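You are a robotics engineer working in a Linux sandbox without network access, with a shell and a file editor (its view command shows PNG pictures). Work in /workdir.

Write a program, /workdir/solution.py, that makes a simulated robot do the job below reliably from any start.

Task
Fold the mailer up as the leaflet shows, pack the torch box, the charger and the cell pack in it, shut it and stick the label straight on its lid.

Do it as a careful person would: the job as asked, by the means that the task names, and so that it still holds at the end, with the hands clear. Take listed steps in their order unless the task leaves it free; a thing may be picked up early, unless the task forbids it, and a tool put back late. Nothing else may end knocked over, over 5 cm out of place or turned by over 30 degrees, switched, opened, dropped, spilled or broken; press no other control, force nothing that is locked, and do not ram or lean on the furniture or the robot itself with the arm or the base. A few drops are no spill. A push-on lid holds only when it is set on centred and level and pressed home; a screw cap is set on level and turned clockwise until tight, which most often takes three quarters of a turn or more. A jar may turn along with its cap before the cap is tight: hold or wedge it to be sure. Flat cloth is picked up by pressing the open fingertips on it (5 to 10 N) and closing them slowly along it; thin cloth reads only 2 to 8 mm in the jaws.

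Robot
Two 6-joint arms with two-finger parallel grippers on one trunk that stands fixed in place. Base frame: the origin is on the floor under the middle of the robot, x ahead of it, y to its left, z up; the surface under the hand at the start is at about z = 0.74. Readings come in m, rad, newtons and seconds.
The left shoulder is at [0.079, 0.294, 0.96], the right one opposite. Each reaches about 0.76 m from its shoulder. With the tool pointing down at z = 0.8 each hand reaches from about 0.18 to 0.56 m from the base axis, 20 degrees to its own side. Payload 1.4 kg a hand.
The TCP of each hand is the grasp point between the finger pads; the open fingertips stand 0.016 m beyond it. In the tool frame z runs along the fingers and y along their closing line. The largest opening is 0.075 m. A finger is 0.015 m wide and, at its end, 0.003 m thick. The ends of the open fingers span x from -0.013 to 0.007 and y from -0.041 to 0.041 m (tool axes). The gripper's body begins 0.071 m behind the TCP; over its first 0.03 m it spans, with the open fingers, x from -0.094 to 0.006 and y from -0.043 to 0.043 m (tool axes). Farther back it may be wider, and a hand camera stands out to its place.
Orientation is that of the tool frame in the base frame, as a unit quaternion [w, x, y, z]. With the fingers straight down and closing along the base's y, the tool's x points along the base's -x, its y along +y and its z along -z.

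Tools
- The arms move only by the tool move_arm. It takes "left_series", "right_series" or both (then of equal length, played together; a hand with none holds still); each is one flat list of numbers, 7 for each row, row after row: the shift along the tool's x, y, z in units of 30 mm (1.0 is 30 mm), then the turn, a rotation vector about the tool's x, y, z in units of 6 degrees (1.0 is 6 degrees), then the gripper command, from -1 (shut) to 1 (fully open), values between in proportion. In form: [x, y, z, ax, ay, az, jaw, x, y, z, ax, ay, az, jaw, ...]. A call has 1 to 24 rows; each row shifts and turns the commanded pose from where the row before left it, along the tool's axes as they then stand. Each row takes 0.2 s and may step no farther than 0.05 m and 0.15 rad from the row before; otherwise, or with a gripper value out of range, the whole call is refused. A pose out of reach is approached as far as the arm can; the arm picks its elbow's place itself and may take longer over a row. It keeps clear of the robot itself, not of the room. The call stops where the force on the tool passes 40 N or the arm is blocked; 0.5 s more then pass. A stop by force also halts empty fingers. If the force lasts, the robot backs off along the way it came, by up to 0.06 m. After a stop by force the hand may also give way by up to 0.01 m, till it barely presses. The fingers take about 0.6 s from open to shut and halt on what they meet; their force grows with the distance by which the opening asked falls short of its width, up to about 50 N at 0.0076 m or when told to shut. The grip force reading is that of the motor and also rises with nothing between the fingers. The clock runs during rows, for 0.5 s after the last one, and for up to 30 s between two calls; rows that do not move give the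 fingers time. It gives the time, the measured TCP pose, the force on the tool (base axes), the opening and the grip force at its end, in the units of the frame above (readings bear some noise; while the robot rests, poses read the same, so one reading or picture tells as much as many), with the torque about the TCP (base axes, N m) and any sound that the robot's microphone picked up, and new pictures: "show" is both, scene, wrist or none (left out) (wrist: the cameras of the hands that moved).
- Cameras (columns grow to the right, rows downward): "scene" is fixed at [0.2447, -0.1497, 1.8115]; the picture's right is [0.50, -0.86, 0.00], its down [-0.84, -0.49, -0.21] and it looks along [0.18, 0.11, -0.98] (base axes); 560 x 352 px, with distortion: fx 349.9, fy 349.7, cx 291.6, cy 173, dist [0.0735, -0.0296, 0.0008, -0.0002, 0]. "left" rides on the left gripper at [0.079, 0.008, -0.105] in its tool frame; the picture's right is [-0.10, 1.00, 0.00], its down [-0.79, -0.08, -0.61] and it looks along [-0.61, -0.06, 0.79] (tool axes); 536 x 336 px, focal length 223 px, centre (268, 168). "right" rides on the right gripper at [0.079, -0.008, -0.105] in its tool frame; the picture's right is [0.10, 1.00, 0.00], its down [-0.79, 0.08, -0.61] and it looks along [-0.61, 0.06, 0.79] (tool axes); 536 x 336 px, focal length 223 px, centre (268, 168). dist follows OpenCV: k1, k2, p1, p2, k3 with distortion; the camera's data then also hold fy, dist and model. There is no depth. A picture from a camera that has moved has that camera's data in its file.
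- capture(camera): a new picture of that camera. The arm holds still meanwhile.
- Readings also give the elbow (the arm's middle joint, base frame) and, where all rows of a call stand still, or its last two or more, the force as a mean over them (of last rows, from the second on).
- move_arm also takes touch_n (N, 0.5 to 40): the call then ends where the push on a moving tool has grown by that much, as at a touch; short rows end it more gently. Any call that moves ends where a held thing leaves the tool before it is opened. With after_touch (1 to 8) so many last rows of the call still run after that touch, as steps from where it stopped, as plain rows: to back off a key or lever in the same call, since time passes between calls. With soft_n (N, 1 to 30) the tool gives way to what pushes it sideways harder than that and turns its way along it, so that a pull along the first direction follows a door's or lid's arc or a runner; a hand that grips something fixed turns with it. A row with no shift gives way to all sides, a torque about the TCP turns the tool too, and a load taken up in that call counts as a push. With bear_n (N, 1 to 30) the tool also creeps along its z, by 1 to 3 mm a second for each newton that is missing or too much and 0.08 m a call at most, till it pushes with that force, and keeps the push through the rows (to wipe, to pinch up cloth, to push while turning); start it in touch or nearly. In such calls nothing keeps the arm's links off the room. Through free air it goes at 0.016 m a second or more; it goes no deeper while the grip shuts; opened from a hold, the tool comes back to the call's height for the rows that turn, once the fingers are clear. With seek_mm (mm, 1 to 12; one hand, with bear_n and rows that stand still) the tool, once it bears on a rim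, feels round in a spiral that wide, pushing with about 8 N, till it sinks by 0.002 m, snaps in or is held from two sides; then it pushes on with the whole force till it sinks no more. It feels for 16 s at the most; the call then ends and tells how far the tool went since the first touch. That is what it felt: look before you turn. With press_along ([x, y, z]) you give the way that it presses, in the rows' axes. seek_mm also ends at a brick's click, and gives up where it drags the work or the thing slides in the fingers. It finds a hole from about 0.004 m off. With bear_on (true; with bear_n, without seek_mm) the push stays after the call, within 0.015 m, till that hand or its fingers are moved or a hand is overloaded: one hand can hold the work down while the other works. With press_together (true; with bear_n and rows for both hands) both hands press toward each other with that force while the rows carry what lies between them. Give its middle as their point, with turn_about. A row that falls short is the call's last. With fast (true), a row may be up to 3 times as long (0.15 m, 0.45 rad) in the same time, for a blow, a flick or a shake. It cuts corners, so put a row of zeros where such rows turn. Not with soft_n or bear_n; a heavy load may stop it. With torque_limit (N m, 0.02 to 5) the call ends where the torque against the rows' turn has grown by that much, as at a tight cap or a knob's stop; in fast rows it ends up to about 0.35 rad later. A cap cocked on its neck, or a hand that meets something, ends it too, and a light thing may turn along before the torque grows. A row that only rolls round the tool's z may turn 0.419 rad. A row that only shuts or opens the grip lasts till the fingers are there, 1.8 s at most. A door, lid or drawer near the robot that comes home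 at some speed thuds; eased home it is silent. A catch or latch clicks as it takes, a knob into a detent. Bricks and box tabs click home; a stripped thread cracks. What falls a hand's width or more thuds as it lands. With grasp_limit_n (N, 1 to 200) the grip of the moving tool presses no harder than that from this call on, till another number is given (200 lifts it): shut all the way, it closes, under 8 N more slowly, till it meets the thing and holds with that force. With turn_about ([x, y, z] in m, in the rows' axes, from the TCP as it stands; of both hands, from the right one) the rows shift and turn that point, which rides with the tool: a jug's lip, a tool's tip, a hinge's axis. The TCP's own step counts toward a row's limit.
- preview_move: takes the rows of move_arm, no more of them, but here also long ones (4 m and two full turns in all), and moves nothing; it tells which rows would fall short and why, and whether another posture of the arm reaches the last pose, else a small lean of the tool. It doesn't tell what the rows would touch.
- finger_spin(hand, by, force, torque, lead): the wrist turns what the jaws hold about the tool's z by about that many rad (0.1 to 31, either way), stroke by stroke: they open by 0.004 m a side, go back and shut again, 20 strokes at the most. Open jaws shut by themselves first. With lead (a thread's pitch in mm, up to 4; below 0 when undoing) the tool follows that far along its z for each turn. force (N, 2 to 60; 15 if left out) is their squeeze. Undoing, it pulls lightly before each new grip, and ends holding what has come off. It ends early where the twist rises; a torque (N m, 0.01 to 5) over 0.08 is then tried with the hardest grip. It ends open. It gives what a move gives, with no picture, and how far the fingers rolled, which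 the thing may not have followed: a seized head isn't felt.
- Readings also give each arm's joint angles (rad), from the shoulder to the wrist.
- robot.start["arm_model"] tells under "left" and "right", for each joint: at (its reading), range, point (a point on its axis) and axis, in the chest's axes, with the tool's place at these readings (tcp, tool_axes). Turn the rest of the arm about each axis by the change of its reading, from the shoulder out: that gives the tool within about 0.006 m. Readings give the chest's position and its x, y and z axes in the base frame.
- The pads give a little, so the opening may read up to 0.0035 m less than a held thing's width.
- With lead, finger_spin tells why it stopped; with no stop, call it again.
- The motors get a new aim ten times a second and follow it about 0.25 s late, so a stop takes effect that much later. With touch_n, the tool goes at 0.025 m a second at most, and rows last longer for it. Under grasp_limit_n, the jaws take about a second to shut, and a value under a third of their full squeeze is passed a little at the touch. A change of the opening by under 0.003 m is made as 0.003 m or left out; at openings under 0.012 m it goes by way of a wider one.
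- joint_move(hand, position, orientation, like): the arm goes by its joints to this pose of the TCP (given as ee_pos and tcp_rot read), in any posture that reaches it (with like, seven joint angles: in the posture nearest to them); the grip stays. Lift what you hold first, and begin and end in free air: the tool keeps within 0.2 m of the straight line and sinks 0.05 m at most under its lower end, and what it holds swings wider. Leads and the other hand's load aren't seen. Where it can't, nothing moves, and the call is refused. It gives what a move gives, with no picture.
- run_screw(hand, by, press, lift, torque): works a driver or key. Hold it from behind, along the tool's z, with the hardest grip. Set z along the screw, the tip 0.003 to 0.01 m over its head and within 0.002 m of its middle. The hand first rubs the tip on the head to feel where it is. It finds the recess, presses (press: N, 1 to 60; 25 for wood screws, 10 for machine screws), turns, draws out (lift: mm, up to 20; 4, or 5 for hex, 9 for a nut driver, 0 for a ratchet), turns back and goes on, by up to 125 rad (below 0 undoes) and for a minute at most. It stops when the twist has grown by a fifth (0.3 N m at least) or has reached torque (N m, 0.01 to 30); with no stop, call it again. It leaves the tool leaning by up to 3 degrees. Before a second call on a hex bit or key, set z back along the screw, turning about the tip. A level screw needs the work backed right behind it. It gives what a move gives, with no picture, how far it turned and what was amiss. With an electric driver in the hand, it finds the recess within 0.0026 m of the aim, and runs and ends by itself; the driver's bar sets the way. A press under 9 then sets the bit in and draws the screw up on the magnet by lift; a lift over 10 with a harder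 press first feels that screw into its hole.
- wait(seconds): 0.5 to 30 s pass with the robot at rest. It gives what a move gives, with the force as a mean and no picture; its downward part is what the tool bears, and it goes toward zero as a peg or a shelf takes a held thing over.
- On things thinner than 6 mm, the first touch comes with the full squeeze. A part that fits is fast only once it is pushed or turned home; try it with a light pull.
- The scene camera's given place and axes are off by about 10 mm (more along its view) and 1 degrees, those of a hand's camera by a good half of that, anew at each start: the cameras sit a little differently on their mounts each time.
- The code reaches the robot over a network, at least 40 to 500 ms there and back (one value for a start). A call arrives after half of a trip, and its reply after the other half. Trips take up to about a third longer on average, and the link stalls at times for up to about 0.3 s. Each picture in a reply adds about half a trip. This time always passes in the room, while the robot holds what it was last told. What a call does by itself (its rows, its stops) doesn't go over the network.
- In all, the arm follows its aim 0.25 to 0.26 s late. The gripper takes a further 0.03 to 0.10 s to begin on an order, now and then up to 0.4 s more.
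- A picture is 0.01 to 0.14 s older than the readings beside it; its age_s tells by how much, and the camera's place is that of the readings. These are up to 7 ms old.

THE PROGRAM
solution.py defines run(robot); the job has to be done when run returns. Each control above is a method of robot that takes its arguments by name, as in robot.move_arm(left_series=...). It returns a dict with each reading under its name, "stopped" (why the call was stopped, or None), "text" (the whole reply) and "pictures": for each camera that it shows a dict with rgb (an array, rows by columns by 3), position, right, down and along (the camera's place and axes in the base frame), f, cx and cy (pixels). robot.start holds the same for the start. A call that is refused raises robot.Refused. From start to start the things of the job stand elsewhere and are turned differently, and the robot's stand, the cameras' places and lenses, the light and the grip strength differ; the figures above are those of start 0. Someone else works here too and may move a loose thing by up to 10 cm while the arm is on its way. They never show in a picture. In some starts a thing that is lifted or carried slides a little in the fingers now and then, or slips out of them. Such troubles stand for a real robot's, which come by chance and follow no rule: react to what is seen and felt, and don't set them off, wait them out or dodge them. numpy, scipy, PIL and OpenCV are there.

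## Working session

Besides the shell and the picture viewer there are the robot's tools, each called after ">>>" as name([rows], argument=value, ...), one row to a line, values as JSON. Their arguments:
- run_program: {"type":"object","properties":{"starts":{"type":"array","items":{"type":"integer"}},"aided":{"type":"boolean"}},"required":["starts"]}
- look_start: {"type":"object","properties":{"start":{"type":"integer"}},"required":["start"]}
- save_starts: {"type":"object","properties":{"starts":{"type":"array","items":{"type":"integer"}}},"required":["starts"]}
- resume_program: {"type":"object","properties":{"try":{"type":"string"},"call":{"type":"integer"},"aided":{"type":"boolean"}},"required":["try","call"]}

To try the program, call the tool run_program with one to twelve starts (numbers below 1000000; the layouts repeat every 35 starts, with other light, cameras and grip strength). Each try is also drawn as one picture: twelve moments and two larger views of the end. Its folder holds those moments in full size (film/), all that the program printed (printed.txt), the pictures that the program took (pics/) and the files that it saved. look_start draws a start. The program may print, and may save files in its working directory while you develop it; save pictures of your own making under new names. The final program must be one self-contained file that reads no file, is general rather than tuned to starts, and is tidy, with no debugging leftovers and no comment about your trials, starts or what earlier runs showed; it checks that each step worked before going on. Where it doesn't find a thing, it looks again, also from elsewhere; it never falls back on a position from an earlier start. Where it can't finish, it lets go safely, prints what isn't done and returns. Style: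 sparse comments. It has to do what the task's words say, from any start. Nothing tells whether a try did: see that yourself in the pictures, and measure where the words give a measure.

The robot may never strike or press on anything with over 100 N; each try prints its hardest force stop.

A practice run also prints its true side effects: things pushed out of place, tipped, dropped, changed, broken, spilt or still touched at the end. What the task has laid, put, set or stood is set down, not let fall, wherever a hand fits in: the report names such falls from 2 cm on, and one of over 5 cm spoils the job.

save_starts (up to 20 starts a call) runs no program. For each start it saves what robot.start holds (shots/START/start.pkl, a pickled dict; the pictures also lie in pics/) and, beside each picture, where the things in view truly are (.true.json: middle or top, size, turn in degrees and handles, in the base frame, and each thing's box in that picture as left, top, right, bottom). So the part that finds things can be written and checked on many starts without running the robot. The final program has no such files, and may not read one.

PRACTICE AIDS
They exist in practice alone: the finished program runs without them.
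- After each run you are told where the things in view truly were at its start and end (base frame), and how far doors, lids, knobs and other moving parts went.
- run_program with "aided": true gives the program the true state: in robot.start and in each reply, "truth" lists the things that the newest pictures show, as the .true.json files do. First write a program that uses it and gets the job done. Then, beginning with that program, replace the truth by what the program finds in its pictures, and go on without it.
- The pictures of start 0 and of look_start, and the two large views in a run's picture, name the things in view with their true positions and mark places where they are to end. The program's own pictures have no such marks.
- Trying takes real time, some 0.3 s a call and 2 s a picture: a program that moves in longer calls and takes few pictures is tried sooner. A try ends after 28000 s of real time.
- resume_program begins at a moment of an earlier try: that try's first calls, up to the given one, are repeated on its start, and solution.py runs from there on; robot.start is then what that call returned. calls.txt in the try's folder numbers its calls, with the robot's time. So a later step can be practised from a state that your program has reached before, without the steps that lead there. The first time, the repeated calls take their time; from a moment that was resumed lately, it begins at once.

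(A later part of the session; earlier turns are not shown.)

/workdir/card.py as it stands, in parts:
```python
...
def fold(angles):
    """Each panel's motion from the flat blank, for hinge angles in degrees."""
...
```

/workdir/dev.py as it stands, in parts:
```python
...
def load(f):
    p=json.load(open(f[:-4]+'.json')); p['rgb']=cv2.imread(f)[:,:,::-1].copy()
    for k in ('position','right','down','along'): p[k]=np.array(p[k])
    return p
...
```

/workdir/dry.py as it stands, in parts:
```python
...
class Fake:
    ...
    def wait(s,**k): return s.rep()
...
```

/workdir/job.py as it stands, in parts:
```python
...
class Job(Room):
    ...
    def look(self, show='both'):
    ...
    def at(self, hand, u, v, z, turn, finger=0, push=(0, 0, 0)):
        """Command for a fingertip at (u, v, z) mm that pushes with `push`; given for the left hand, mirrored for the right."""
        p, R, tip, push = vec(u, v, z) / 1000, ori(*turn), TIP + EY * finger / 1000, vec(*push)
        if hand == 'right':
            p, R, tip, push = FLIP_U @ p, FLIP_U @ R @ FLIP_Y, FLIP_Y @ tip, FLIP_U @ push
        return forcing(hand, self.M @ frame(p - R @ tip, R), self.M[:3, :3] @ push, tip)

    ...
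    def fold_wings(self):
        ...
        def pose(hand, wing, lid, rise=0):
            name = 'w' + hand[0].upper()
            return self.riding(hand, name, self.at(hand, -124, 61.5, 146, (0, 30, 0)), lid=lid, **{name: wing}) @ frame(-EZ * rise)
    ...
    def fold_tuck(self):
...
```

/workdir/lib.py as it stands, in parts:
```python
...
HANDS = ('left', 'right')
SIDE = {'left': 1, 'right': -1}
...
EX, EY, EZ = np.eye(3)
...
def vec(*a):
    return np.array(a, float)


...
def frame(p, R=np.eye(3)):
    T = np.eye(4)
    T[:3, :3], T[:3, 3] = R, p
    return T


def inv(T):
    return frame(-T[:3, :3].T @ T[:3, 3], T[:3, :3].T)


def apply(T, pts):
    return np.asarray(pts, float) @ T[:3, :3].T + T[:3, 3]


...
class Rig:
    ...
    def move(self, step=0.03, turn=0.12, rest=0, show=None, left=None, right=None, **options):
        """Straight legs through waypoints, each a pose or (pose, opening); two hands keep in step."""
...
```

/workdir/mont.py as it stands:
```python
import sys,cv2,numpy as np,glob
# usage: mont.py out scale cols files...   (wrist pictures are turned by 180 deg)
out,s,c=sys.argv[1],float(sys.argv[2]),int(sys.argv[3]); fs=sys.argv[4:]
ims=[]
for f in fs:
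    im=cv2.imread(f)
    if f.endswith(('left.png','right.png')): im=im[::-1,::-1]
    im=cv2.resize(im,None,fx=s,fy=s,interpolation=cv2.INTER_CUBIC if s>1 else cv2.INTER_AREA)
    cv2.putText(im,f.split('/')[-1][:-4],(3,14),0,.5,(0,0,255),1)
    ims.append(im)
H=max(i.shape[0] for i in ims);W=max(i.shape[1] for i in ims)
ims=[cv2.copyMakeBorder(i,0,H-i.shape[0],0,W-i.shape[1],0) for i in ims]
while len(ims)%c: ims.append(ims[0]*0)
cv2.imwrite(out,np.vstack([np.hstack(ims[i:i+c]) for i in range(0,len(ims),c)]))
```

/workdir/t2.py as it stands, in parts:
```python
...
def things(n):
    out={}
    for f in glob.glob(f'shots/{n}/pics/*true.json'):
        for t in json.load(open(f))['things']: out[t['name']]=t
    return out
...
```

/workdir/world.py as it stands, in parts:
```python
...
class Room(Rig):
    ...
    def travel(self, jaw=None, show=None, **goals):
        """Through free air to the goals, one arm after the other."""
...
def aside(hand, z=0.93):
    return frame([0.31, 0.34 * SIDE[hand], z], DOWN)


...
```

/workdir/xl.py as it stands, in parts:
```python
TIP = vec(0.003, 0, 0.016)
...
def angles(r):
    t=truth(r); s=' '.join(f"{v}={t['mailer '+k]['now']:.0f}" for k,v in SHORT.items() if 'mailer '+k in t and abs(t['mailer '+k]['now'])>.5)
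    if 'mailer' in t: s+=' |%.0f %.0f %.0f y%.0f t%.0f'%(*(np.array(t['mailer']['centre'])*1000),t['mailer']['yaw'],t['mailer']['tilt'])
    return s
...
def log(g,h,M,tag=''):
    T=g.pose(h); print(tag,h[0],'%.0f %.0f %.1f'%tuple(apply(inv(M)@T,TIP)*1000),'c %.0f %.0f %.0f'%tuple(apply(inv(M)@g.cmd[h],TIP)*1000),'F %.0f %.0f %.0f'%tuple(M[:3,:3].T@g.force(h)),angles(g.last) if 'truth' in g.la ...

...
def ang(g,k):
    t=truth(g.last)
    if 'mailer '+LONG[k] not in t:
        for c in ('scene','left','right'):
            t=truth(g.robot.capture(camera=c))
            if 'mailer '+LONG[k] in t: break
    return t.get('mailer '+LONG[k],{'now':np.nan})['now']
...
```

```bash
cd /workdir; cat job.py; echo ------; cat m2.py; echo -----; cat resume.py; cat mk.sh; cat res.py; cat dry.py
```

```text
JOBS = []
PALM = vec(0.003, 0, -0.071)
FLIP_U, FLIP_Y = np.diag([-1., 1, 1]), np.diag([1., -1, 1])


class Job(Room):
    def __init__(self, robot):
        super().__init__(robot)
        self.g = self
        JOBS.append(self)

    def look(self, show='both'):
        g = self.g
        t = truth(g.last)
        if 'mailer' not in t: t = truth(g.robot.capture(camera='scene'))
        if 'mailer' in t: self.M = frame([*t['mailer']['centre'][:2], .74], rot(EZ * rad(t['mailer']['yaw'])))
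        self.angle.update({v: t['mailer ' + k]['now'] for k, v in SHORT.items() if 'mailer ' + k in t})
        for k in ('torch box', 'charger', 'cell pack', 'label'):
            if k in t and k != getattr(self, 'held', None):
                P = frame([*t[k]['centre'][:2], .74], rot(EZ * rad(t[k]['yaw'])))
                self.things['feeder' if k == 'label' else k] = P @ frame(EY * 0.0235 * (k == 'label'))

    def at(self, hand, u, v, z, turn, finger=0, push=(0, 0, 0)):
        """Command for a fingertip at (u, v, z) mm that pushes with `push`; given for the left hand, mirrored for the right."""
        p, R, tip, push = vec(u, v, z) / 1000, ori(*turn), TIP + EY * finger / 1000, vec(*push)
        if hand == 'right':
            p, R, tip, push = FLIP_U @ p, FLIP_U @ R @ FLIP_Y, FLIP_Y @ tip, FLIP_U @ push
        return forcing(hand, self.M @ frame(p - R @ tip, R), self.M[:3, :3] @ push, tip)

    def settle(self, hand, T, tries=2, within=0.002):
        """Corrects the command until the measured pose is T."""
        g = self.g
        for _ in range(tries):
            D = inv(g.pose(hand)) @ T
            if norm(D[:3, 3]) > within or norm(rotvec(D[:3, :3])) > 0.02:
                self.go(hand, g.cmd[hand] @ D, step=0.01)

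    def track(self, hand, T, jaw=None, limit=0.06, **options):
        """Moves toward T and carries over the lead that the command has over the loaded arm."""
        g = self.g
        lead = inv(g.pose(hand)) @ g.cmd[hand]
        lead = blend(np.eye(4), lead, min(1, limit / max(norm(lead[:3, 3]), 1e-6)))
        return self.go(hand, (T @ lead, g.jaw[hand] if jaw is None else jaw), **{'step': 0.01, **options})

    def adopt(self, hand, T):
        """The held mailer is where the hand has got to, instead of T."""
        D = self.g.pose(hand) @ inv(T)
        p, turn = apply(D, T[:3, 3]), rotvec(D[:3, :3])[2]
        self.M = frame((p - T[:3, 3]) * [1, 1, 0]) @ about(T[:3, 3], EZ * turn) @ self.M

    def tip(self, hand, finger=0):
        p = apply(inv(self.M) @ self.g.pose(hand), TIP + EY * finger / 1000 * SIDE[hand]) * 1000
        return p * [SIDE[hand], 1, 1]

    def go(self, hand, way, **options):
        return self.g.move(**{hand: way}, **options)

    def land(self, hand, u, v, turn, finger=0):
        self.go(hand, self.at(hand, u, v, 18, turn, finger), step=0.02)
        self.go(hand, self.at(hand, u, v, -8, turn, finger), step=0.005, rest=1)
        return self.tip(hand, finger)[2]

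    def pin(self, hand, u, v, turn, force=20):
        self.land(hand, u, v, turn)
        self.go(hand, forcing(hand, self.g.pose(hand), -EZ * force, TIP), step=0.012)
        log(self.g, hand, self.M, 'pin')

    def unpin(self, hand, rise=0.04):
        T = self.g.pose(hand)
        self.go(hand, [frame(EZ * 0.003) @ T, frame(EZ * rise) @ T], step=0.02)

    def lift_ear(self, hand, name, v):
        turn, f = (90, 15, -12), 35
        at = lambda u, z: self.at(hand, u, v, z, turn, f)
        for _ in range(4):
            z = self.land(hand, -165, v, turn, f)
            self.go(hand, [at(-165, z - 3), at(-121, z - 3)], step=0.008)
            self.go(hand, [at(-117, z + 20), at(-105, z + 45)], step=0.03)
            self.go(hand, at(-175, z + 45), step=0.02, show='wrist'); log(self.g, hand, self.M, 'ear')
            if ang(self.g, name) > 14:
                return True

    def raise_back(self):
        g, L, R = self.g, 'left', 'right'
        self.look()
        g.travel(left=self.at(L, -165, 85, 50, (90, 15, -12), 35), right=self.at(R, -25, 25, 50, (90, 22, -15)), jaw=dict(left=0.07, right=0))
        self.pin(R, -25, 25, (90, 22, -15))
        self.lift_ear(L, 'eLB', 85)
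        turn, f, v = (90, -8, -42), 20, 92
        self.go(L, (self.at(L, -190, v, 40, turn, f), 0.04))
        z = self.land(L, -172, v, turn, f)
        self.go(L, [self.at(L, u, v, z + 1, turn, f) for u in (-165, -116)], step=0.008)
        G = self.at(L, -104, v, z + 12, turn)
        self.go(L, (G, 0), step=0.004, rest=3, grasp_limit_n=30); log(g, L, self.M, 'grip %.4f' % g.width(L))
        swing = lambda a: self.M @ fold({'B': a})['B'] @ inv(self.M) @ G
        self.go(L, [swing(a) for a in (15, 30, 45, 60, 45, 25)], step=0.008, turn=0.08)
        self.go(L, [(swing(25), 0.02), swing(25), swing(25) @ frame(-EZ * 0.07)], step=0.015, show='both'); log(g, L, self.M, 'off')

    def fold_back(self):
        g, L, R = self.g, 'left', 'right'
        self.unpin(R)
        self.look()
        low = (0, -7, 42)
        g.travel(left=self.at(L, -190, 170, 70, (90, 20, -55)), right=self.at(R, -50, -42, 50, low), jaw=0)
        self.pin(R, -50, -42, low)
        r, turn = 135, (90, 20, -55)
        self.go(L, [self.at(L, u, 61.5 + r, z, turn) for u, z in ((-175, 20), (-160, 3), (-80, 3))], step=0.01); log(g, L, self.M, 'in')

        def arc(a):
            k = np.interp(a, [25, 60], [0, 1])
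            return self.at(L, -80 + 22 * min(1, a / 60), 61.5 + r * np.cos(rad(a)), r * np.sin(rad(a)) + 3, (90, 20 * max(0, 1 - a / 60), -55 - 15 * k))
        self.go(L, [arc(a) for a in (10, 20, 30, 45, 60, 75, 90, 105, 122)], step=0.02, show='scene'); log(g, L, self.M, 122)
        g.move(left=[arc(130), arc(135), arc(146)], right=[frame(EZ * 0.004) @ g.pose(R), self.at(R, -70, -42, 20, low), self.at(R, -200, -42, 40, low)], step=0.03, show='scene'); log(g, L, self.M, 146)
        self.look()
        press = lambda z, force=0, u=-45: self.at(R, u, 24, z, (90, 5, -25), 0, (0, -0.2 * force, -force))
        self.go(R, [self.at(R, -200, 0, 110, (50, 0, 0)), press(110, 0, -150), press(90), press(50)], step=0.035, show='both'); log(g, R, self.M, 'above')
        for force in (5, 12, 20, 28):
            self.go(R, press(30, force), step=0.012, show='wrist'); log(g, R, self.M, force)
        self.go(R, [press(50), press(110), press(150, 0, -220)], step=0.03)
        self.go(L, [arc(a) for a in (135, 115, 90, 70)] + [self.at(L, -190, 110, 130, (90, 15, -55))], step=0.02, show='both'); log(g, L, self.M, 'back')

    def fold_front(self, home):
        g, L, R = self.g, 'left', 'right'
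        self.look()
        B = self.angle['B']

        def lid(a, n=5, u=-20):
            return self.at(R, u, 61.5 + 150 * np.cos(rad(a)) - n * np.sin(rad(a)), 150 * np.sin(rad(a)) + n * np.cos(rad(a)), (90, 50, 0))

        def hold(tilt, bend, r=34):
            p = apply(about(vec(0, 0.0615, 0), -EX * rad(tilt)) @ fold({'F': bend})['F'], [0, -0.0615 - r / 1000, 0.0015]) * 1000
            return self.at(L, -50, p[1], p[2], (0, 10, 90 - tilt - bend))
        g.travel(left=self.at(L, -200, -60, 220, (0, 10, 25)), right=lid(B, 90, -60), jaw=dict(left=0.075, right=0))
        self.go(R, lid(B, 15))
        self.go(R, [lid(a) for a in (B - 15, B - 30, 22)], step=0.012)
        self.go(R, [frame(EZ * 0.19) @ lid(22), self.at(R, -230, 120, 260, (90, 30, 0))], step=0.04, show='both'); log(g, R, self.M, 'over')
        t = B - 8
        self.go(L, [hold(t, 0, 100), hold(t, 0)], step=0.025, show='both'); log(g, L, self.M, 'around')
        self.go(L, (hold(t, 0), 0), rest=4, grasp_limit_n=30); log(g, L, self.M, 'grip %.4f' % g.width(L))
        way, start = [], self.M
        for s in (0.2, 0.4, 0.6, 0.8, 1):
            self.M = blend(start, home, s)
            way.append(hold(t * (1 - s), s * t))
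        self.go(L, way + [hold(0, 85), frame(-EZ * 0.014) @ hold(0, 85)], step=0.02, show='both'); log(g, L, self.M, 'down')
        self.adopt(L, hold(0, 85))
        self.press_front()

    def press_front(self):
        g, L, R = self.g, 'left', 'right'
        pin = (90, 18, -25)
        g.travel(right=self.at(R, -40, 15, 70, pin))
        self.pin(R, -40, 15, pin)

        def arc(a, r=47, force=4.5):
            s, c = np.sin(rad(a)), np.cos(rad(a))
            return self.at(L, -45, -61.5 - r * c, r * s + 2, (0, 10, 10), -15, (0, force * s, force * c))
        self.go(L, [(arc(88, 36, 3), 0.03)] + [arc(a) for a in (90, 105, 120, 135, 148)], step=0.015, rest=1); log(g, L, self.M, 'over')
        self.go(L, [arc(120, 50, 0), (arc(85, 55, 0), 0.05), arc(80, 100, 0)], step=0.02, show='both'); log(g, L, self.M, 'back')
        self.unpin(R, 0.08)

    def hold(self, hand):
        """Takes the front wall by its faces, to keep the mailer still."""
        g = self.g
        at = lambda v, z: self.at(hand, -38, v, z, (0, 28, 0))
        g.travel(jaw=0.075, **{hand: at(-72, 90)})
        self.go(hand, at(-68, 28), step=0.02)
        self.go(hand, (at(-61.5, 28), 0), step=0.003, rest=8, grasp_limit_n=30); log(g, hand, self.M, 'hold %.4f' % g.width(hand))
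        T = at(-61.5, self.tip(hand)[2] + 1)
        self.go(hand, T)
        self.settle(hand, T); log(g, hand, self.M, 'held')
        self.angle['F'], self.grip = 90, (hand, inv(self.M) @ g.pose(hand))

    def let_go(self, hand, jaw=0.04):
        T = self.g.cmd[hand]
        self.go(hand, [(T, jaw), T, T, frame(EZ * 0.07) @ T], step=0.025)

    def ear_way(self, hand, wall, psi, rho=38):
        s = 1 if wall == 'B' else -1
        p = apply(fold(self.angle)[wall], vec(-95 - rho * np.cos(rad(psi)), s * (61.5 + (20 if s > 0 else 30)), 1.5 + rho * np.sin(rad(psi))) / 1000) * 1000
        if s > 0:
            turn = [np.interp(psi, [20, 90, 130], c) for c in ((70, 45, 20), (15, 40, 42), (-48, -15, 15))]
        else:
            turn = (0, 32, np.interp(psi, [0, 90], [10, 0]))
        return self.at(hand, *p, turn)

    def fold_ears(self, hand):
        g, n = self.g, hand[0].upper()
        way = lambda *a: self.ear_way(hand, *a)
        g.travel(jaw=0, **{hand: frame(EZ * 0.06) @ way('F', -30)})
        self.go(hand, [way('F', a) for a in (-30, 0, 30, 60, 90, 115, 140, 165, 190)], step=0.012, show='wrist'); log(g, hand, self.M, 'F')
        self.go(hand, [way('F', 150), frame(EZ * 0.05) @ way('F', 130)], step=0.015, show='wrist'); log(g, hand, self.M, 'F off')
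        self.angle[f'e{n}F'] = 90
        self.go(hand, [self.at(hand, -180, 0, 90, (40, 25, -25)), way('B', -10, 100), way('B', -30)], step=0.03)
        self.go(hand, [way('B', a) for a in (0, 20, 40, 60, 80, 100, 120, 135, 150, 165, 185)], step=0.012, show='wrist'); log(g, hand, self.M, 'B')
        self.go(hand, [way('B', 160), way('B', 130), way('B', 130) @ frame(-EZ * 0.08)], step=0.015, show='both'); log(g, hand, self.M, 'B off')
        self.angle[f'e{n}B'] = 90

    def nudge_back(self, hand):
        """Pushes the back wall upright again, from behind the lid."""
        arc = lambda a, u=-65: self.at(hand, u, 61.5 + 110 * np.cos(rad(a)), 110 * np.sin(rad(a)) + 3, (90, 20, -55))
        a = self.angle['B'] - 15
        self.go(hand, [self.at(hand, -200, 60, 110, (70, 25, -40)), arc(a, -175), arc(a)], step=0.03)
        self.go(hand, [arc(a + 25), arc(95)], step=0.015); log(self.g, hand, self.M, 'nudge')
        self.go(hand, [arc(62), arc(62, -185), self.at(hand, -200, 60, 110, (70, 25, -40))], step=0.03, show='both'); log(self.g, hand, self.M, 'nudged')
        self.angle['B'] = 74

    def follow(self):
        hand, T = self.grip
        self.adopt(hand, self.M @ T)

    def roll_side(self, hand):
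        g, n = self.g, hand[0].upper()
        low, v = (90, 25, -22), -8
        g.travel(jaw=0, **{hand: self.at(hand, -250, v, 60, low)})
        z = self.land(hand, -248, v, low)
        self.go(hand, [self.at(hand, -248, v, z - 3, low), self.at(hand, -213, v, z - 3, low)], step=0.008)
        self.go(hand, [self.at(hand, u, v, z + h, low) for u, h in ((-207, 15), (-185, 35), (-160, 52), (-135, 58))], step=0.025, show='wrist'); log(g, hand, self.M, 'lift')

        def up(a, r=70, force=3):
            s, c = np.sin(rad(a)), np.cos(rad(a))
            return self.at(hand, -101 - r * c, v, r * s + 2, (90, 25, np.interp(a, [10, 90], [-40, -62])), 0, (force * s, 0, force * c))
        self.go(hand, [self.at(hand, -210, v, 80, low), self.at(hand, -265, v, 50, low)], step=0.03, show='wrist'); log(g, hand, self.M, 'out')
        self.follow()
        self.go(hand, [up(2, 160, 0), up(3, 73, 0)], step=0.02, show='wrist'); log(g, hand, self.M, 'in')
        self.go(hand, [up(a) for a in (15, 30, 45)], step=0.015, show='wrist'); log(g, hand, self.M, 'up')
        self.follow()
        self.go(hand, [up(65, 74), up(90, 74)], step=0.015, show='both'); log(g, hand, self.M, 'up')

        def roll(lean, jaw, z, force=4, u=-100):
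            return self.at(hand, u, v, z, (90, 25 + 7 * (1 - lean / 65), -lean), jaw / 2, (force, 0, -3 * (lean < 60))), jaw / 1000
        self.go(hand, [up(45, 105, 0), roll(62, 70, 36, 0, -190)], step=0.03, rest=1, show='wrist'); log(g, hand, self.M, 'back')
        self.follow()
        for A in ([(62, 70, 36, 0, -135), (62, 70, 38)], [(45, 62, 40)], [(25, 55, 40)], [(10, 48, 35), (0, 36, 28, 2)]):
            self.go(hand, [roll(*a) for a in A], step=0.012, show='both'); log(g, hand, self.M, A[-1][0])
        for _ in range(12):
            if self.tip(hand)[2] < 38:
                break
            g.last = g.robot.wait(seconds=8); log(g, hand, self.M, 'wait')
        self.follow()
        T = self.at(hand, -95, v, 22, (90, 32, 0))
        for _ in range(6):
            self.go(hand, (T, 0), step=0.005, rest=6, grasp_limit_n=15, show='wrist'); log(g, hand, self.M, 'pinch %.4f' % g.width(hand))
            if g.width(hand) < 0.0105 and not g.last['stopped']:
                break

    def lock(self, hand):
        """Pinches the rolled wall and presses its tabs home with the palm."""
        g = self.g
        at = lambda v, z, lean, force=0: forcing(hand, self.at(hand, -95, v, z, (90, lean, 0)), -EZ * force, PALM)
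        clicks = g.clicks
        self.go(hand, (at(30, 22, 50), 0), step=0.006, rest=4, grasp_limit_n=10, show='wrist'); log(g, hand, self.M, 'lean %.4f' % g.width(hand))
        for _ in range(4):
            if g.width(hand) < 0.0105:
                break
            self.go(hand, (at(30, 22, 50), 0), rest=6, grasp_limit_n=25, show='wrist'); log(g, hand, self.M, 'pinch %.4f' % g.width(hand))
        for force in (8, 18, 26, 30, 33, 36):
            self.go(hand, (at(30, 14, 50, force), 0), step=0.01, rest=5, grasp_limit_n=10, show='wrist'); log(g, hand, self.M, 'palm %d' % force)
            if g.clicks > clicks + 1 or g.last['stopped']:
                break
        T = at(30, 20, 50)
        self.go(hand, [T, (T, 0.04), T, frame(EZ * 0.07) @ T], step=0.02, show='both'); log(g, hand, self.M, 'off')
        return g.clicks > clicks

    def hold_side(self, hand, z=25):
        """Takes a locked side wall by its faces."""
        g = self.g
        at = lambda z: self.at(hand, -95, -8, z, (90, 32, 0))
        g.travel(jaw=0.04, **{hand: at(95)})
        self.go(hand, at(z), step=0.02)
        self.go(hand, (at(z), 0), rest=6, grasp_limit_n=30); log(g, hand, self.M, 'hold %.4f' % g.width(hand))
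        self.grip = hand, inv(self.M) @ g.pose(hand)

    def carry(self, goal):
        """Slides the held mailer to `goal`."""
        hand, T = self.grip
        self.go(hand, [frame(EZ * 0.002) @ blend(self.M, goal, s) @ T for s in (0.25, 0.5, 0.75, 1)], step=0.02)
        self.settle(hand, goal @ T)
        self.follow()

    def riding(self, hand, panel, G, **angles):
        """The pose G, given for the upright lid, carried along with `panel`."""
        return self.M @ fold({'B': 87, **angles})[panel] @ inv(fold({'B': 90})[panel]) @ inv(self.M) @ G

    def fold_wings(self):
        g, L, R = self.g, 'left', 'right'

        def pose(hand, wing, lid, rise=0):
            name = 'w' + hand[0].upper()
            return self.riding(hand, name, self.at(hand, -124, 61.5, 146, (0, 30, 0)), lid=lid, **{name: wing}) @ frame(-EZ * rise)
        both = lambda *way, jaw=0: {h: [(pose(h, *w), jaw) for w in way] for h in HANDS}
        top = lambda lid, out=0: self.at(L, *apply(fold({'B': 88, 'lid': lid})['lid'], vec(-35, 124 + 95, -out) / 1000) * 1000, (0, 35, -8))
        lid = self.angle['lid']
        g.travel(jaw=0.05, **{h: pose(h, 5, lid, 0.06) for h in HANDS})
        g.move(**both((5, lid), jaw=0.05), step=0.02, show='both'); log(g, 'left', self.M, 'around')
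        g.move(**both((5, lid)), rest=6, grasp_limit_n=25); log(g, 'left', self.M, 'grip %.4f %.4f' % (g.width('left'), g.width('right')))
        g.move(**both(*[(w, 7) for w in (20, 40, 60, 80, 94)]), step=0.012, show='both'); log(g, 'left', self.M, 'in')
        g.move(**both((95, 15), (94, 30), (92, 44)), step=0.012, show='both'); log(g, 'left', self.M, 'down')
        self.angle.update(wL=90, wR=90, lid=38)
        leave = lambda h: [(pose(h, 90, 42), 0.014)] * 3 + [pose(h, 88, 42, 0.04), self.M @ frame(-EX * SIDE[h] * 0.06) @ inv(self.M) @ pose(h, 80, 35, 0.04)]
        self.go(L, leave(L), step=0.015, show='both'); log(g, L, self.M, 'L off')
        g.travel(left=top(25, 40), jaw=0)
        self.go(L, [top(30), top(42)], step=0.012, show='both'); log(g, L, self.M, 'top')
        self.go(R, leave(R), step=0.015, show='both'); log(g, L, self.M, 'R off')
        self.go(L, [top(55), top(70)], step=0.012, show='both'); log(g, L, self.M, 'pressed')
        self.go(L, [top(45), top(30, 40)], step=0.02)

    def fold_tuck(self):
        g, L, R = self.g, 'left', 'right'
        stop = lambda u, v: self.at(R, u, v, 25, (90, 4, -50))
        grasp = lambda tuck, lid, rise=0: self.riding(L, 'tuck', self.at(L, 35, 61.5, 214, (0, 18, 0)), lid=lid, tuck=tuck) @ frame(-EZ * rise)

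        def push(tuck, lid, jaw, lean, out=0):
            p = apply(fold({'B': 87, 'lid': lid, 'tuck': tuck})['tuck'], vec(35, 244 + 30, -1 - out) / 1000) * 1000
            return self.at(L, *p, (0, 18, lean), jaw / 2), jaw / 1000
        lid = self.angle['lid']
        g.travel(left=grasp(0, lid, 0.07), right=frame(EZ * 0.08) @ stop(-140, 80), jaw=dict(left=0.06, right=0))
        g.move(left=grasp(0, lid), right=[stop(-140, 80), stop(-45, 82), stop(-45, 72)], step=0.02, show='both'); log(g, L, self.M, 'around')
        self.go(L, (grasp(0, lid), 0), rest=6, grasp_limit_n=25); log(g, L, self.M, 'grip %.4f' % g.width(L))
        self.go(L, [grasp(a, 26) for a in (15, 30, 45, 57)], step=0.012, show='both'); log(g, L, self.M, 'turned')
        self.go(L, [push(57, 26, 20, 80), push(63, 27, 36, 78), push(80, 32, 42, 72), push(95, 38, 42, 65)], step=0.008, show='both'); log(g, L, self.M, 95)
        self.go(L, [push(112, 46, 36, 62), push(114, 56, 16, 60)], step=0.008, show='both'); log(g, L, self.M, 114)
        self.go(L, [push(110, 64, 0, 55), push(104, 72, 0, 55)], step=0.008, show='both'); log(g, L, self.M, 'in')
        top = lambda v, z: self.at(L, 20, v, z, (0, 30, 35))
        self.go(L, [push(104, 72, 0, 55, 18), top(-70, 125), top(-35, 120), top(-42, 55)], step=0.015, show='both'); log(g, L, self.M, 'pressed')
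        g.move(left=[top(-42, 120)], right=[stop(-45, 82), stop(-140, 80), frame(EZ * 0.1) @ stop(-140, 80)], step=0.025, show='both'); log(g, L, self.M, 'off')

    def item(self, name):
        t = truth(self.g.last)
        for c in ('scene', 'left', 'right'):
            if name not in t: t = truth(self.g.robot.capture(camera=c))
        return frame([*t[name]['centre'][:2], .74], rot(EZ * rad(t[name]['yaw'])))

    def grasp_for(self, hand, P, leans, sides=(0,)):
        """The best way to take an item at P across its width: margin, and the tool's frame on the item."""
        options = []
        for back in (90, -90):
            for lean, side in [(a, b) for a in leans for b in sides]:
                R = ori(back, lean, side)
                G = frame(vec(0, 0, 0.005) - R @ TIP + R[:, 0] * [1, 1, 0] * 0.004, R)
                room = min(min(ik(hand, T)[1], 5 * trunk_gap(T)) for T in (P @ G, frame(EZ * 0.08) @ P @ G))
                options.append((min(room, 0.3) - 1e-3 * leans.index(lean) - 0.01 * abs(side), G))
        return max(options, key=lambda o: o[0])

    def pick(self, hand, name, P, G):
        g, size = self.g, SIZE[name]
        self.things.pop(name, None); self.held = name
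        g.travel(jaw=size[0] + 0.028, **{hand: frame(EZ * 0.06) @ P @ G})
        self.go(hand, frame(EZ * 0.03) @ P @ G, step=0.02)
        self.settle(hand, frame(EZ * 0.03) @ P @ G, tries=1)
        self.go(hand, frame(-EZ * 0.04) @ g.cmd[hand], step=0.007, rest=1)
        table = apply(g.pose(hand), TIP)[2]
        self.go(hand, frame(EZ * 0.004) @ g.pose(hand), step=0.007)
        self.go(hand, (g.cmd[hand], 0), rest=6, grasp_limit_n=12)
        print(name, 'table %.4f' % table, 'tip', apply(inv(P) @ g.pose(hand), TIP), 'w %.4f' % g.width(hand))
        held = inv(frame([*P[:2, 3], table], P[:3, :3])) @ g.pose(hand)
        held = about(apply(held, TIP), EY * np.arcsin(held[2, 1]) * np.sign(held[0, 1])) @ held
        self.load[hand] = placed(inv(held), vec(*[[0, y * (size[1] - size[0]) / 2, size[2] / 2, size[0] / 2] for y in (-1, 0, 1)]))
        self.go(hand, frame(EZ * 0.05) @ g.cmd[hand], step=0.02, show='both')
        return held

    def put(self, hand, name, P, held, height, shove=0):
        g = self.g
        T = P @ held
        start = frame(self.M[:3, 0] * shove) @ T
        g.travel(**{hand: frame(EZ * height) @ start})
        self.settle(hand, frame(EZ * height) @ start, tries=1)
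        self.go(hand, frame(EZ * (0.012 - height)) @ g.cmd[hand], step=0.015)
        if shove:
            self.go(hand, frame(-self.M[:3, 0] * shove) @ g.cmd[hand], step=0.008)
        self.go(hand, frame(-EZ * 0.018) @ g.cmd[hand], step=0.005, rest=1)
        print('put', apply(inv(P) @ g.pose(hand), TIP), apply(held, TIP), g.force(hand))
        self.go(hand, (frame(EZ * 0.003) @ g.cmd[hand], SIZE[name][0] + 0.008), rest=3)
        self.load[hand], self.held = np.zeros((0, 4)), None
        self.go(hand, frame(EZ * height) @ g.cmd[hand], step=0.02, show='both')

    def pack(self, hand, name, u, shove=0):
        g = self.g
        P = self.item(name)
        room, G = self.grasp_for(hand, P, (35, 30, 40))
        if room < 0.1:
            room, G = self.grasp_for(hand, P, (10, 0, 20, -10, 30), (0, 6, -6, 12, -12))
            held = self.pick(hand, name, P, G)
            P = frame([0.39, 0.31 if hand == 'left' else -0.2, 0.74], rot(EZ * rad(-90 + 10 * SIDE[hand])))
            P = max((P, P @ frame(0 * EZ, rot(EZ * np.pi))), key=lambda Q: ik(hand, Q @ held)[1])
            self.put(hand, name, P, held, 0.05)
            P = self.item(name)
            room, G = self.grasp_for(hand, P, (35, 30, 40))
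        held = self.pick(hand, name, P, G)
        self.look()
        self.put(hand, name, self.M @ frame([u / 1000, 0.002, 0.003], rot(EZ * np.pi * (G[1, 0] > 0))), held, 0.08, shove / 1000)
        g.travel(**{hand: aside(hand)}, show='scene'); self.look()
        print(name, 'at', apply(inv(self.M), self.item(name)[:3, 3]), angles(g.last))
------

def run(robot):
    j=Job(robot); g=j.g; L,R=HANDS
    j.angle.update(F=88,B=88,Lo=90,Lt=90,Li=90,Ro=90,Rt=90,Ri=90,eLF=90,eLB=90,eRF=90,eRB=90,lid=8,wL=11); j.look(); j.things={k:v for k,v in j.things.items() if k=='feeder'}
    print(angles(g.last))
    j.fold_wings(); j.angle.update(wL=90,wR=90,lid=45); j.travel(left=aside(L),right=aside(R),show='scene'); j.look(); print(angles(g.last))
    if not ang(g,'lid')>25: return
    j.angle['lid']=ang(g,'lid')
    j.fold_tuck()
    for i in range(2):
        g.wait(20); print(ang(g,'lid'))
-----

RESUME=({'left': [[-0.9999999999999999, 1.613554377683429e-17, 5.018392558418428e-18, 0.31], [-8.86787349089611e-18, 1.0000000000000002, 1.2180265705247254e-17, 0.34], [-8.834081424477536e-18, 1.6848651901079558e-18, -1.0, 0.93], [0.0, 0.0, 0.0, 1.0]], 'right': [[-1.0, -2.942080595872123e-17, -1.3746498775597094e-17, 0.31], [3.1880090566622594e-17, 0.9999999999999998, 1.0663665061647606e-17, -0.34], [3.6062159920289065e-18, -8.367895348910252e-18, -0.9999999999999999, 0.93], [0.0, 0.0, 0.0, 1.0]]}, {'left': 0.04, 'right': 0.044})
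#!/bin/bash
cat "$@" > solution.py && python -c "import ast;ast.parse(open('solution.py').read())" && echo built
# res.py TRY CALL -> resume.py (commanded poses at that call; put it last in mk.sh)
import sys,pickle
t,c=sys.argv[1],int(sys.argv[2])
tm=float(open(f'runs/{t}/calls.txt').read().split('\n')[c-1].split()[1])
C=pickle.load(open(f'runs/{t}/cmds.pkl','rb')); e=[x for x in C if x[0]<tm+.3][-1]
print(tm,e[0]); open('resume.py','w').write('\nRESUME=%r\n'%((e[1],{k:float(v) for k,v in e[2].items()}),))
# dry run of solution.py on a perfect robot: prints reach / clearance warnings.  usage: dry.py [x y yaw]
import sys,pickle,json,copy,importlib
from lib import *
import solution,clr
import os
CARD=os.environ.get('CARD'); ANG=eval(os.environ.get('ANG','{}'))
class Fake:
    Refused=RuntimeError
    def __init__(s,x,y,yaw):
        s.T={'left':frame([.33,.3,.95],DOWN),'right':frame([.33,-.3,.95],DOWN)}; s.j={h:.075 for h in HANDS}; s.n=0
        s.truth=[dict(name='mailer',centre=[x,y,.741],yaw=yaw,tilt=0)]; s.truth+=[dict(name='mailer '+k,now=ANG.get(solution.SHORT[k],{'back wall':74,'front wall':74}.get(k,0))) for k in solution.SHORT]; s.truth+=[dict(name=n,centre=c,yaw=w) for n,c,w in (('torch box',[.312,.351,.753],141),('charger',[.607,.314,.751],164),('cell pack',[.316,-.254,.752],-82),('label',[.482,-.361,.815],-80))]; s.start=s.rep()
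    def rep(s):
        r=dict(stopped=None,text='',pictures={},truth=s.truth,time=0)
        for h in HANDS:
            x,y,z,w=Rot.from_matrix(s.T[h][:3,:3]).as_quat()
            r.update({h+'_ee_pos':s.T[h][:3,3].copy(),h+'_tcp_rot':[w,x,y,z],h+'_width':s.j[h],h+'_ft_force':[0,0,0],h+'_finger_force':0,h+'_torque':[0,0,0]})
        return r
    def move_arm(s,left_series=None,right_series=None,**k):
        s.n+=1; S={h:np.reshape(v,(-1,7)) for h,v in (('left',left_series),('right',right_series)) if v is not None}
        w=dict(gap=9,left=9,right=9,trunk=9,table=9); qq={}; hit={}
        for i in range(len(next(iter(S.values())))):
            for h,v in S.items():
                assert norm(v[i,:3])*.03<=.05 and rad(norm(v[i,3:6])*6)<=.15,'long row'
                s.T[h]=s.T[h]@frame(v[i,:3]*.03,rot(rad(v[i,3:6]*6))); s.j[h]=(v[i,6]+1)*.0375
                q,m=ik(h,s.T[h])
                if m<w[h]: w[h]=m; qq[h]=q
                b=body(h,s.T[h],s.j[h])[[i for i in range(45) if i>25 or i%13>3]]; zt=min(apply(s.T[h],[.003,0,.016])[2]-.74,0); w['table']=min(w['table'],(b[:,2]-b[:,3]).min()-.74-zt)
                w['trunk']=min(w['trunk'],trunk_gap(s.T[h]))
            if solution.JOBS and solution.JOBS[-1].M is not None and CARD:
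                J=solution.JOBS[-1]
                for h in S:
                    for kk,vv in clr.clear(h,s.T[h],s.j[h],J.M,J.angle,skip=('tip','table')).items():
                        if vv<4: hit[(h[0]+kk[0],kk[1])]=min(vv,hit.get((h[0]+kk[0],kk[1]),9))
            w['gap']=min(w['gap'],gap(*[body(h,s.T[h],s.j[h]) for h in HANDS]))
        bad={k:round(float(v),3) for k,v in w.items() if v<dict(gap=.012,trunk=.005,table=.002).get(k,.08)}
        if hit: bad['card']=clr.worst(hit,4)
        if bad:
            import traceback
            st=[f'{f.name}:{f.lineno}' for f in traceback.extract_stack() if f.filename.endswith('solution.py') and f.name not in ('play','move','play2','go','run')]
            print('!! call',s.n,st,bad,{h:np.round(q,2).tolist() for h,q in qq.items() if h in bad},file=sys.stderr)
        return s.rep()
    def wait(s,**k): return s.rep()
    def capture(s,**k): return s.rep()
a=[float(v) for v in sys.argv[1:]] or [.40,0,-90]
import io,contextlib
f=Fake(*a)
if solution.RESUME: f.T={h:np.array(solution.RESUME[0][h]) for h in HANDS}; f.j=dict(solution.RESUME[1]); f.start=f.rep()
with contextlib.redirect_stdout(io.StringIO()): solution.run(f)
print('calls',f.n)
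```

>>> resume_program(try="075_start1", call=258, aided=true)

```text
start 1: the program ran to its end; ended at 703 s after 18 calls; force stops 0; side effects: none; picture: runs/076_start1/film.png
truly, at the start (base frame, m): mailer middle [0.411, 0.055, 0.741], turned -83.0 degrees; torch box middle [0.312, 0.351, 0.753], turned 141.0 degrees; mailer inside top [0.415, 0.055, 0.743], turned -83.0 degrees; charger middle [0.607, 0.314, 0.751], turned 164.0 degrees; cell pack middle [0.317, -0.252, 0.752], turned -79.0 degrees; label middle [0.479, -0.366, 0.815], turned -77.0 degrees; mailer right front ear middle [0.334, -0.078, 0.741], turned to -0.0 degrees (shut 90.0, open 0.0); mailer right wall top middle [0.43, -0.109, 0.741], turned to 0.0 degrees (shut 90.0, open 0.0); mailer right inner wall middle [0.434, -0.143, 0.741], turned to 0.0 degrees (shut 90.0, open 0.0); mailer right outer wall middle [0.426, -0.075, 0.741], turned to 0.0 degrees (shut 90.0, open 0.0); mailer left front ear middle [0.306, 0.166, 0.741], turned to -0.0 degrees (shut 90.0, open 0.0); mailer front wall middle [0.319, 0.044, 0.741], turned to 0.0 degrees (shut 90.0, open 0.0); mailer left outer wall middle [0.396, 0.184, 0.741], turned to 0.0 degrees (shut 90.0, open 0.0); mailer left wall top middle [0.392, 0.218, 0.741], turned to 0.0 degrees (shut 90.0, open 0.0); mailer left inner wall middle [0.388, 0.252, 0.741], turned to 0.0 degrees (shut 90.0, open 0.0); mailer right back ear middle [0.517, -0.056, 0.741], turned to 0.0 degrees (shut 90.0, open 0.0)
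truly, at the end (base frame, m): mailer middle [0.372, 0.024, 0.741], turned -70.0 degrees; torch box middle [0.36, 0.081, 0.756], turned 103.0 degrees; mailer inside top [0.376, 0.025, 0.743], turned -70.0 degrees; charger middle [0.38, 0.035, 0.754], turned 106.0 degrees; cell pack middle [0.398, -0.018, 0.755], turned -69.0 degrees; label middle [0.482, -0.361, 0.815], turned -80.0 degrees; mailer left lid wing middle [0.354, 0.112, 0.849], turned to 83.6 degrees (shut 90.0, open 0.0); mailer left wall top middle [0.34, 0.113, 0.805], turned to 75.7 degrees (shut 90.0, open 0.0); label feeder middle [0.517, -0.355, 0.777], turned -80.0 degrees; mailer left outer wall middle [0.339, 0.116, 0.773], turned to 89.7 degrees (shut 90.0, open 0.0); mailer left inner wall middle [0.342, 0.11, 0.775], turned to 103.4 degrees (shut 90.0, open 0.0); black lead middle [0.374, 0.545, 0.743]; mailer right lid wing middle [0.415, -0.057, 0.849], turned to 82.9 degrees (shut 90.0, open 0.0); mailer right wall top middle [0.405, -0.066, 0.805], turned to 81.0 degrees (shut 90.0, open 0.0); black plug middle [0.486, 0.517, 0.746], turned -90.0 degrees; mailer tuck flap middle [0.371, 0.023, 0.938], turned to -5.8 degrees (shut 90.0, open 0.0)
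truly, parts that move: mailer right front ear turns from 90 (shut) to 0 (open) degrees: -0 at the start, -0 to 89.5 on the way, 89.5 at the end; mailer right wall top turns from 90 (shut) to 0 (open) degrees: 0 at the start, 0 to 81 on the way, 81 at the end; mailer right inner wall turns from 90 (shut) to 0 (open) degrees: 0 at the start, 0 to 98.3 on the way, 98.3 at the end; mailer right outer wall turns from 90 (shut) to 0 (open) degrees: 0 at the start, 0 to 89.6 on the way, 89.6 at the end; mailer left front ear turns from 90 (shut) to 0 (open) degrees: -0 at the start, -0 to 89.7 on the way, 89.6 at the end; mailer front wall turns from 90 (shut) to 0 (open) degrees: 0 at the start, 0 to 89.4 on the way, 89.4 at the end; mailer left outer wall turns from 90 (shut) to 0 (open) degrees: 0 at the start, 0 to 90.1 on the way, 89.7 at the end; mailer left wall top turns from 90 (shut) to 0 (open) degrees: 0 at the start, 0 to 77 on the way, 75.7 at the end
Li=103 Lt=76 Lo=90 Rt=81 eLF=90 wL=12 wR=-1 |410 22 741 y-91 t0
around l -125 55 146.9 c -124 54 145 F -1 0 0 Li=103 Lt=76 Lo=90 Ri=98 Rt=81 Ro=90 lid=7 tuck=-6 wL=12 wR=-1 |410 22 741 y-91 t0
grip 0.0024 0.0024 l -125 55 144.9 c -124 54 145 F 0 2 1 Li=103 Lt=76 Lo=90 Ri=98 Rt=81 Ro=90 lid=2 tuck=-6 wL=5 wR=6 |408 21 742 y-90 t0
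in l -82 28 149.2 c -84 22 143 F 1 -1 2 Li=103 Lt=76 Lo=90 Ri=98 Rt=81 Ro=90 B=89 lid=5 tuck=-6 wL=91 wR=92 |417 22 744 y-91 t3
down l -83 -12 110.0 c -86 -17 102 F 1 2 3 Li=103 Lt=76 Lo=90 Ri=98 Rt=81 Ro=90 F=89 lid=39 eLF=90 wL=89 wR=91 |429 22 742 y-90 t0
L off l -157 -43 131.8 c -157 -45 133 F 0 2 -0 Lt=76 Lo=90 Ri=98 Rt=81 Ro=90 F=89 lid=39 tuck=-6 eLF=90 wL=87 wR=91 |430 22 741 y-90 t0
top l -34 19 145.4 c -35 4 138 F -1 4 2 Li=103 Rt=81 Ro=90 F=89 B=91 lid=39 tuck=-6 wL=87 wR=91 |430 22 741 y-91 t0
R off l -34 18 144.7 c -35 4 138 F -0 2 1 Li=103 Lt=76 Rt=81 Ro=90 F=89 B=91 lid=38 tuck=-6 eRF=90 wL=87 wR=87 |427 21 741 y-90 t0
pressed l -33 -9 112.0 c -35 -24 101 F 0 2 2 Li=103 Lt=76 Lo=90 Rt=81 B=91 lid=35 tuck=-6 eRF=90 wL=87 wR=86 |381 25 741 y-73 t0
Li=103 Lt=76 Lo=90 Rt=81 eRF=90 wL=84 wR=83 |372 24 741 y-70 t0
```

```bash
cd /workdir; ls runs/076_start1/ runs/076_start1/film runs/076_start1/pics | head -80; cat runs/076_start1/calls.txt | tail -20
```

```text
runs/076_start1/:
calls.txt
cmds.pkl
film
film.png
pics
printed.txt
solution.py

runs/076_start1/film:
00_474s.png
01_499s.png
02_560s.png
03_593s.png
04_647s.png
05_658s.png
06_669s.png
07_673s.png
08_686s.png
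09_688s.png
10_702s.png
11_703s.png

runs/076_start1/pics:
324_scene.json
324_scene.png
327_left.json
327_left.png
327_right.json
327_right.png
327_scene.json
327_scene.png
329_left.json
329_left.png
329_right.json
329_right.png
329_scene.json
329_scene.png
330_left.json
330_left.png
330_right.json
330_right.png
330_scene.json
330_scene.png
331_left.json
331_left.png
331_scene.json
331_scene.png
334_left.json
334_left.png
334_scene.json
334_scene.png
335_right.json
335_right.png
335_scene.json
335_scene.png
336_left.json
336_left.png
336_scene.json
336_scene.png
339_scene.json
339_scene.png
340_scene.json
340_scene.png
341_left.json
341_left.png
342_right.json
342_right.png
257 642.5 s move_arm
258 647.1 s move_arm
259 652.4 s move_arm
260 656.1 s move_arm
261 657.8 s move_arm
262 662.3 s move_arm
263 666.2 s move_arm
264 669.2 s move_arm
265 672.8 s move_arm
266 677.1 s move_arm
267 680.6 s move_arm
268 682.8 s move_arm
269 686.2 s move_arm
270 688.5 s move_arm
271 691.1 s move_arm
272 696.6 s move_arm
273 701.3 s move_arm
274 701.9 s capture
275 702.4 s capture
276 702.9 s capture
```

View /workdir/runs/076_start1/film.png

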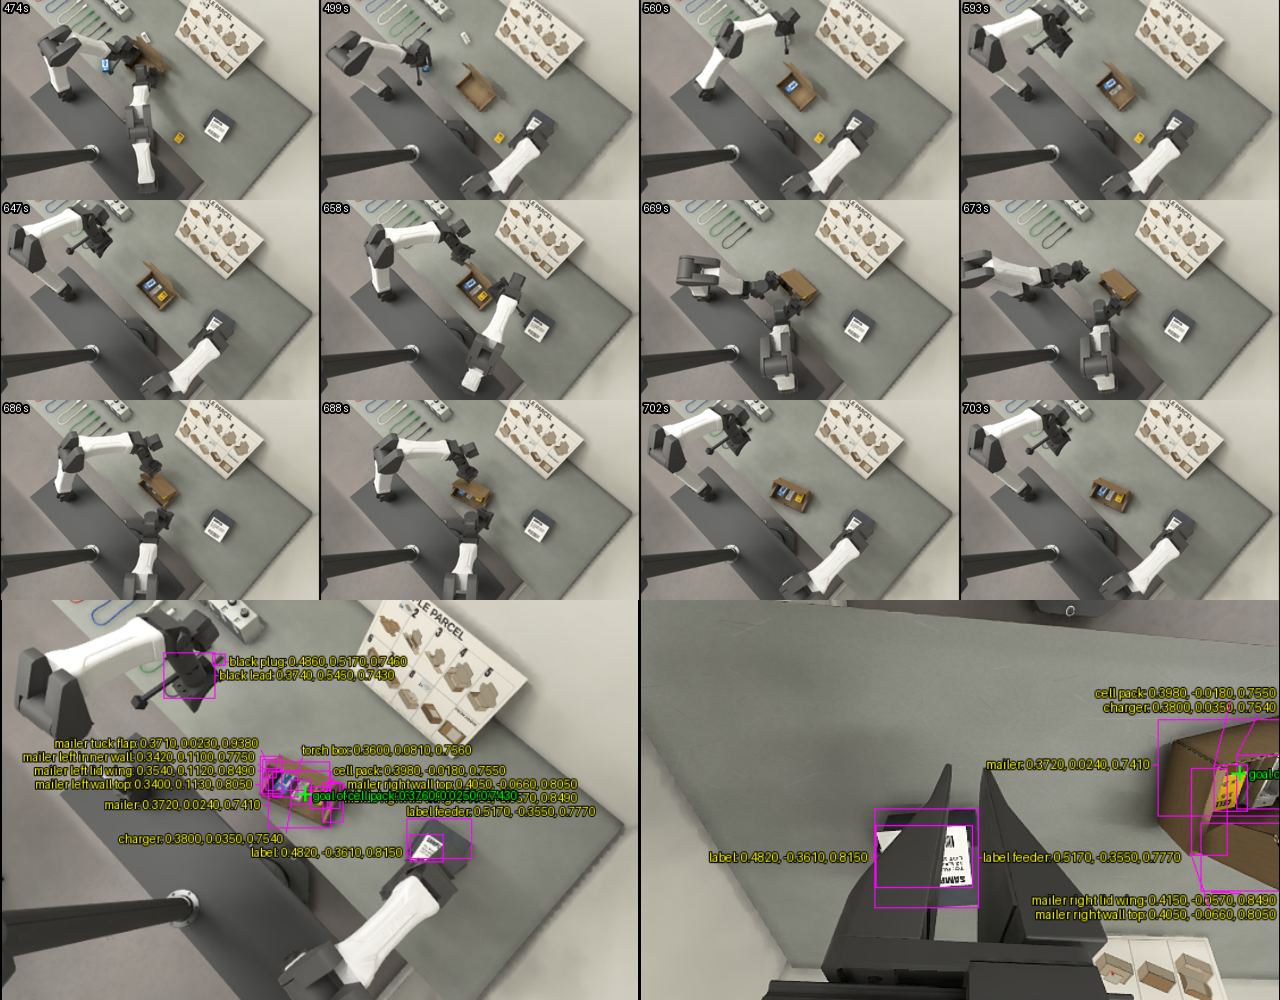

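```bash
cd /workdir; python mont.py v/m.png 1.0 3 runs/076_start1/pics/{330_left,331_left,334_left,335_right,336_left,341_left}.png; python - <<'E'
import json
for n in ('340_scene','341_left','342_right'):
    d=json.load(open(f'runs/076_start1/pics/{n}.json')); print(d.keys())
E
```

```text
dict_keys(['position', 'right', 'down', 'along', 'f', 'cx', 'cy', 'fy', 'dist', 'model', 'age_s'])
dict_keys(['position', 'right', 'down', 'along', 'f', 'cx', 'cy', 'age_s'])
dict_keys(['position', 'right', 'down', 'along', 'f', 'cx', 'cy', 'age_s'])
```

View /workdir/v/m.png

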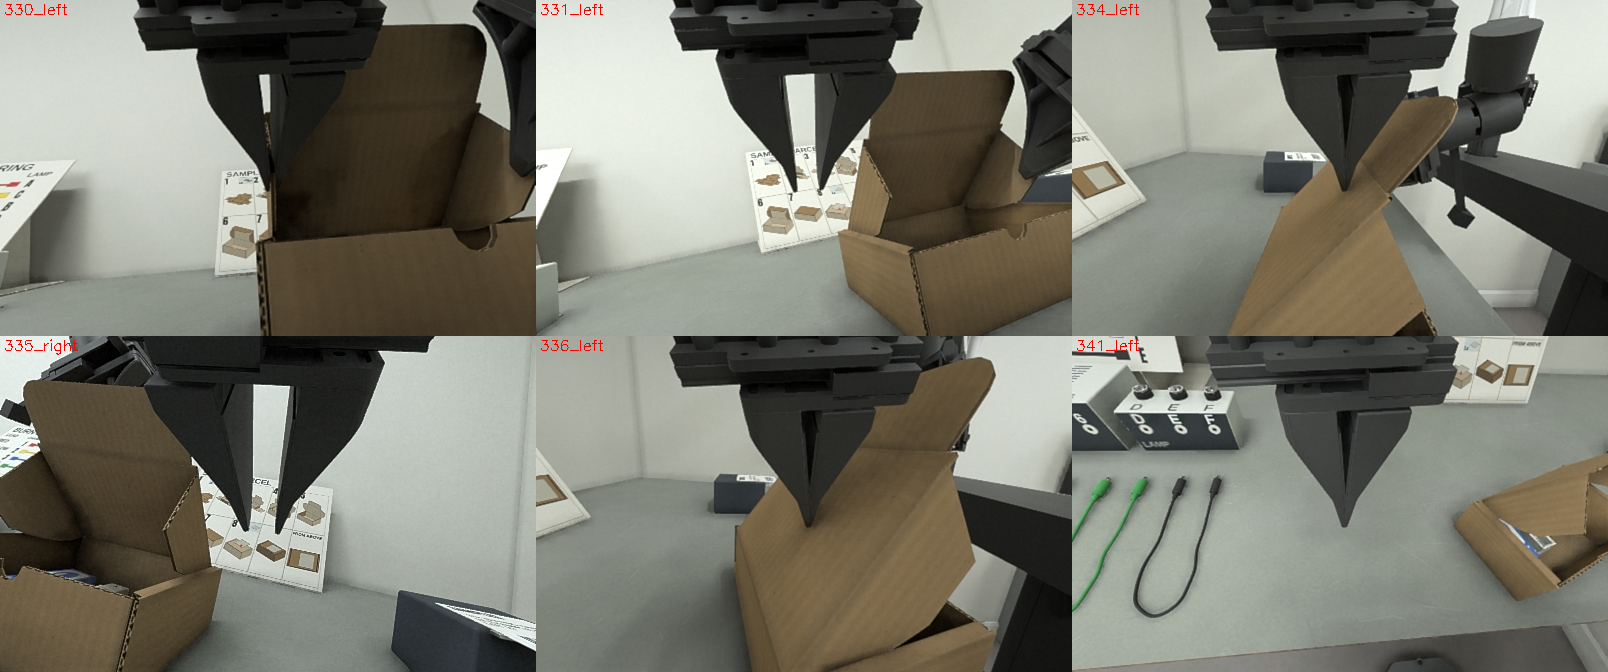

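```bash
cd /workdir; python - <<'E'
s=open('job.py').read()
a=s.index("        self.angle.update(wL=90, wR=90, lid=38)"); b=s.index("    def fold_tuck")
s=s[:a]+'''        self.angle.update(wL=90, wR=90, lid=38)
        sink = lambda h, lid, rise=0: frame(apply(pose(h, 90, lid), TIP) - apply(pose(h, 90, 42), TIP)) @ pose(h, 90, 42, rise)
        g.move(**{h: [(sink(h, a), 0) for a in (44, 44, 44, 50, 56, 62)] for h in HANDS}, step=0.008, rest=3, grasp_limit_n=8, show='both'); log(g, L, self.M, 'sunk')
        g.move(**{h: [(sink(h, 62), 0.014)] * 3 + [sink(h, 55, 0.02), self.M @ frame(-EX * SIDE[h] * 0.06) @ inv(self.M) @ sink(h, 42, 0.03)] for h in HANDS}, step=0.012, show='both'); log(g, L, self.M, 'off')

'''+s[b:]
s=s.replace('''        top = lambda lid, out=0: self.at(L, *apply(fold({'B': 88, 'lid': lid})['lid'], vec(-35, 124 + 95, -out) / 1000) * 1000, (0, 35, -8))\n''','')
open('job.py','w').write(s)
E
cat > m2.py <<'E'

def run(robot):
    j=Job(robot); g=j.g; L,R=HANDS
    j.angle.update(F=88,B=88,Lo=90,Lt=90,Li=90,Ro=90,Rt=90,Ri=90,eLF=90,eLB=90,eRF=90,eRB=90,lid=8,wL=11); j.look(); j.things={k:v for k,v in j.things.items() if k=='feeder'}
    print(angles(g.last))
    j.fold_wings(); j.angle.update(wL=90,wR=90,lid=35); j.travel(left=aside(L),right=aside(R),show='both'); j.look(); print(angles(g.last))
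    lid=ang(g,'lid'); print('lid',lid)
    if not lid>20: return
    j.angle['lid']=lid
    j.fold_tuck()
    for i in range(2):
        g.wait(20); print(ang(g,'lid'))
E
./mk.sh lib.py card.py world.py xl.py job.py m2.py resume.py; ANG="dict(lid=30,B=88)" python dry.py .415 .022 -91
```

```text
built
calls 20
```

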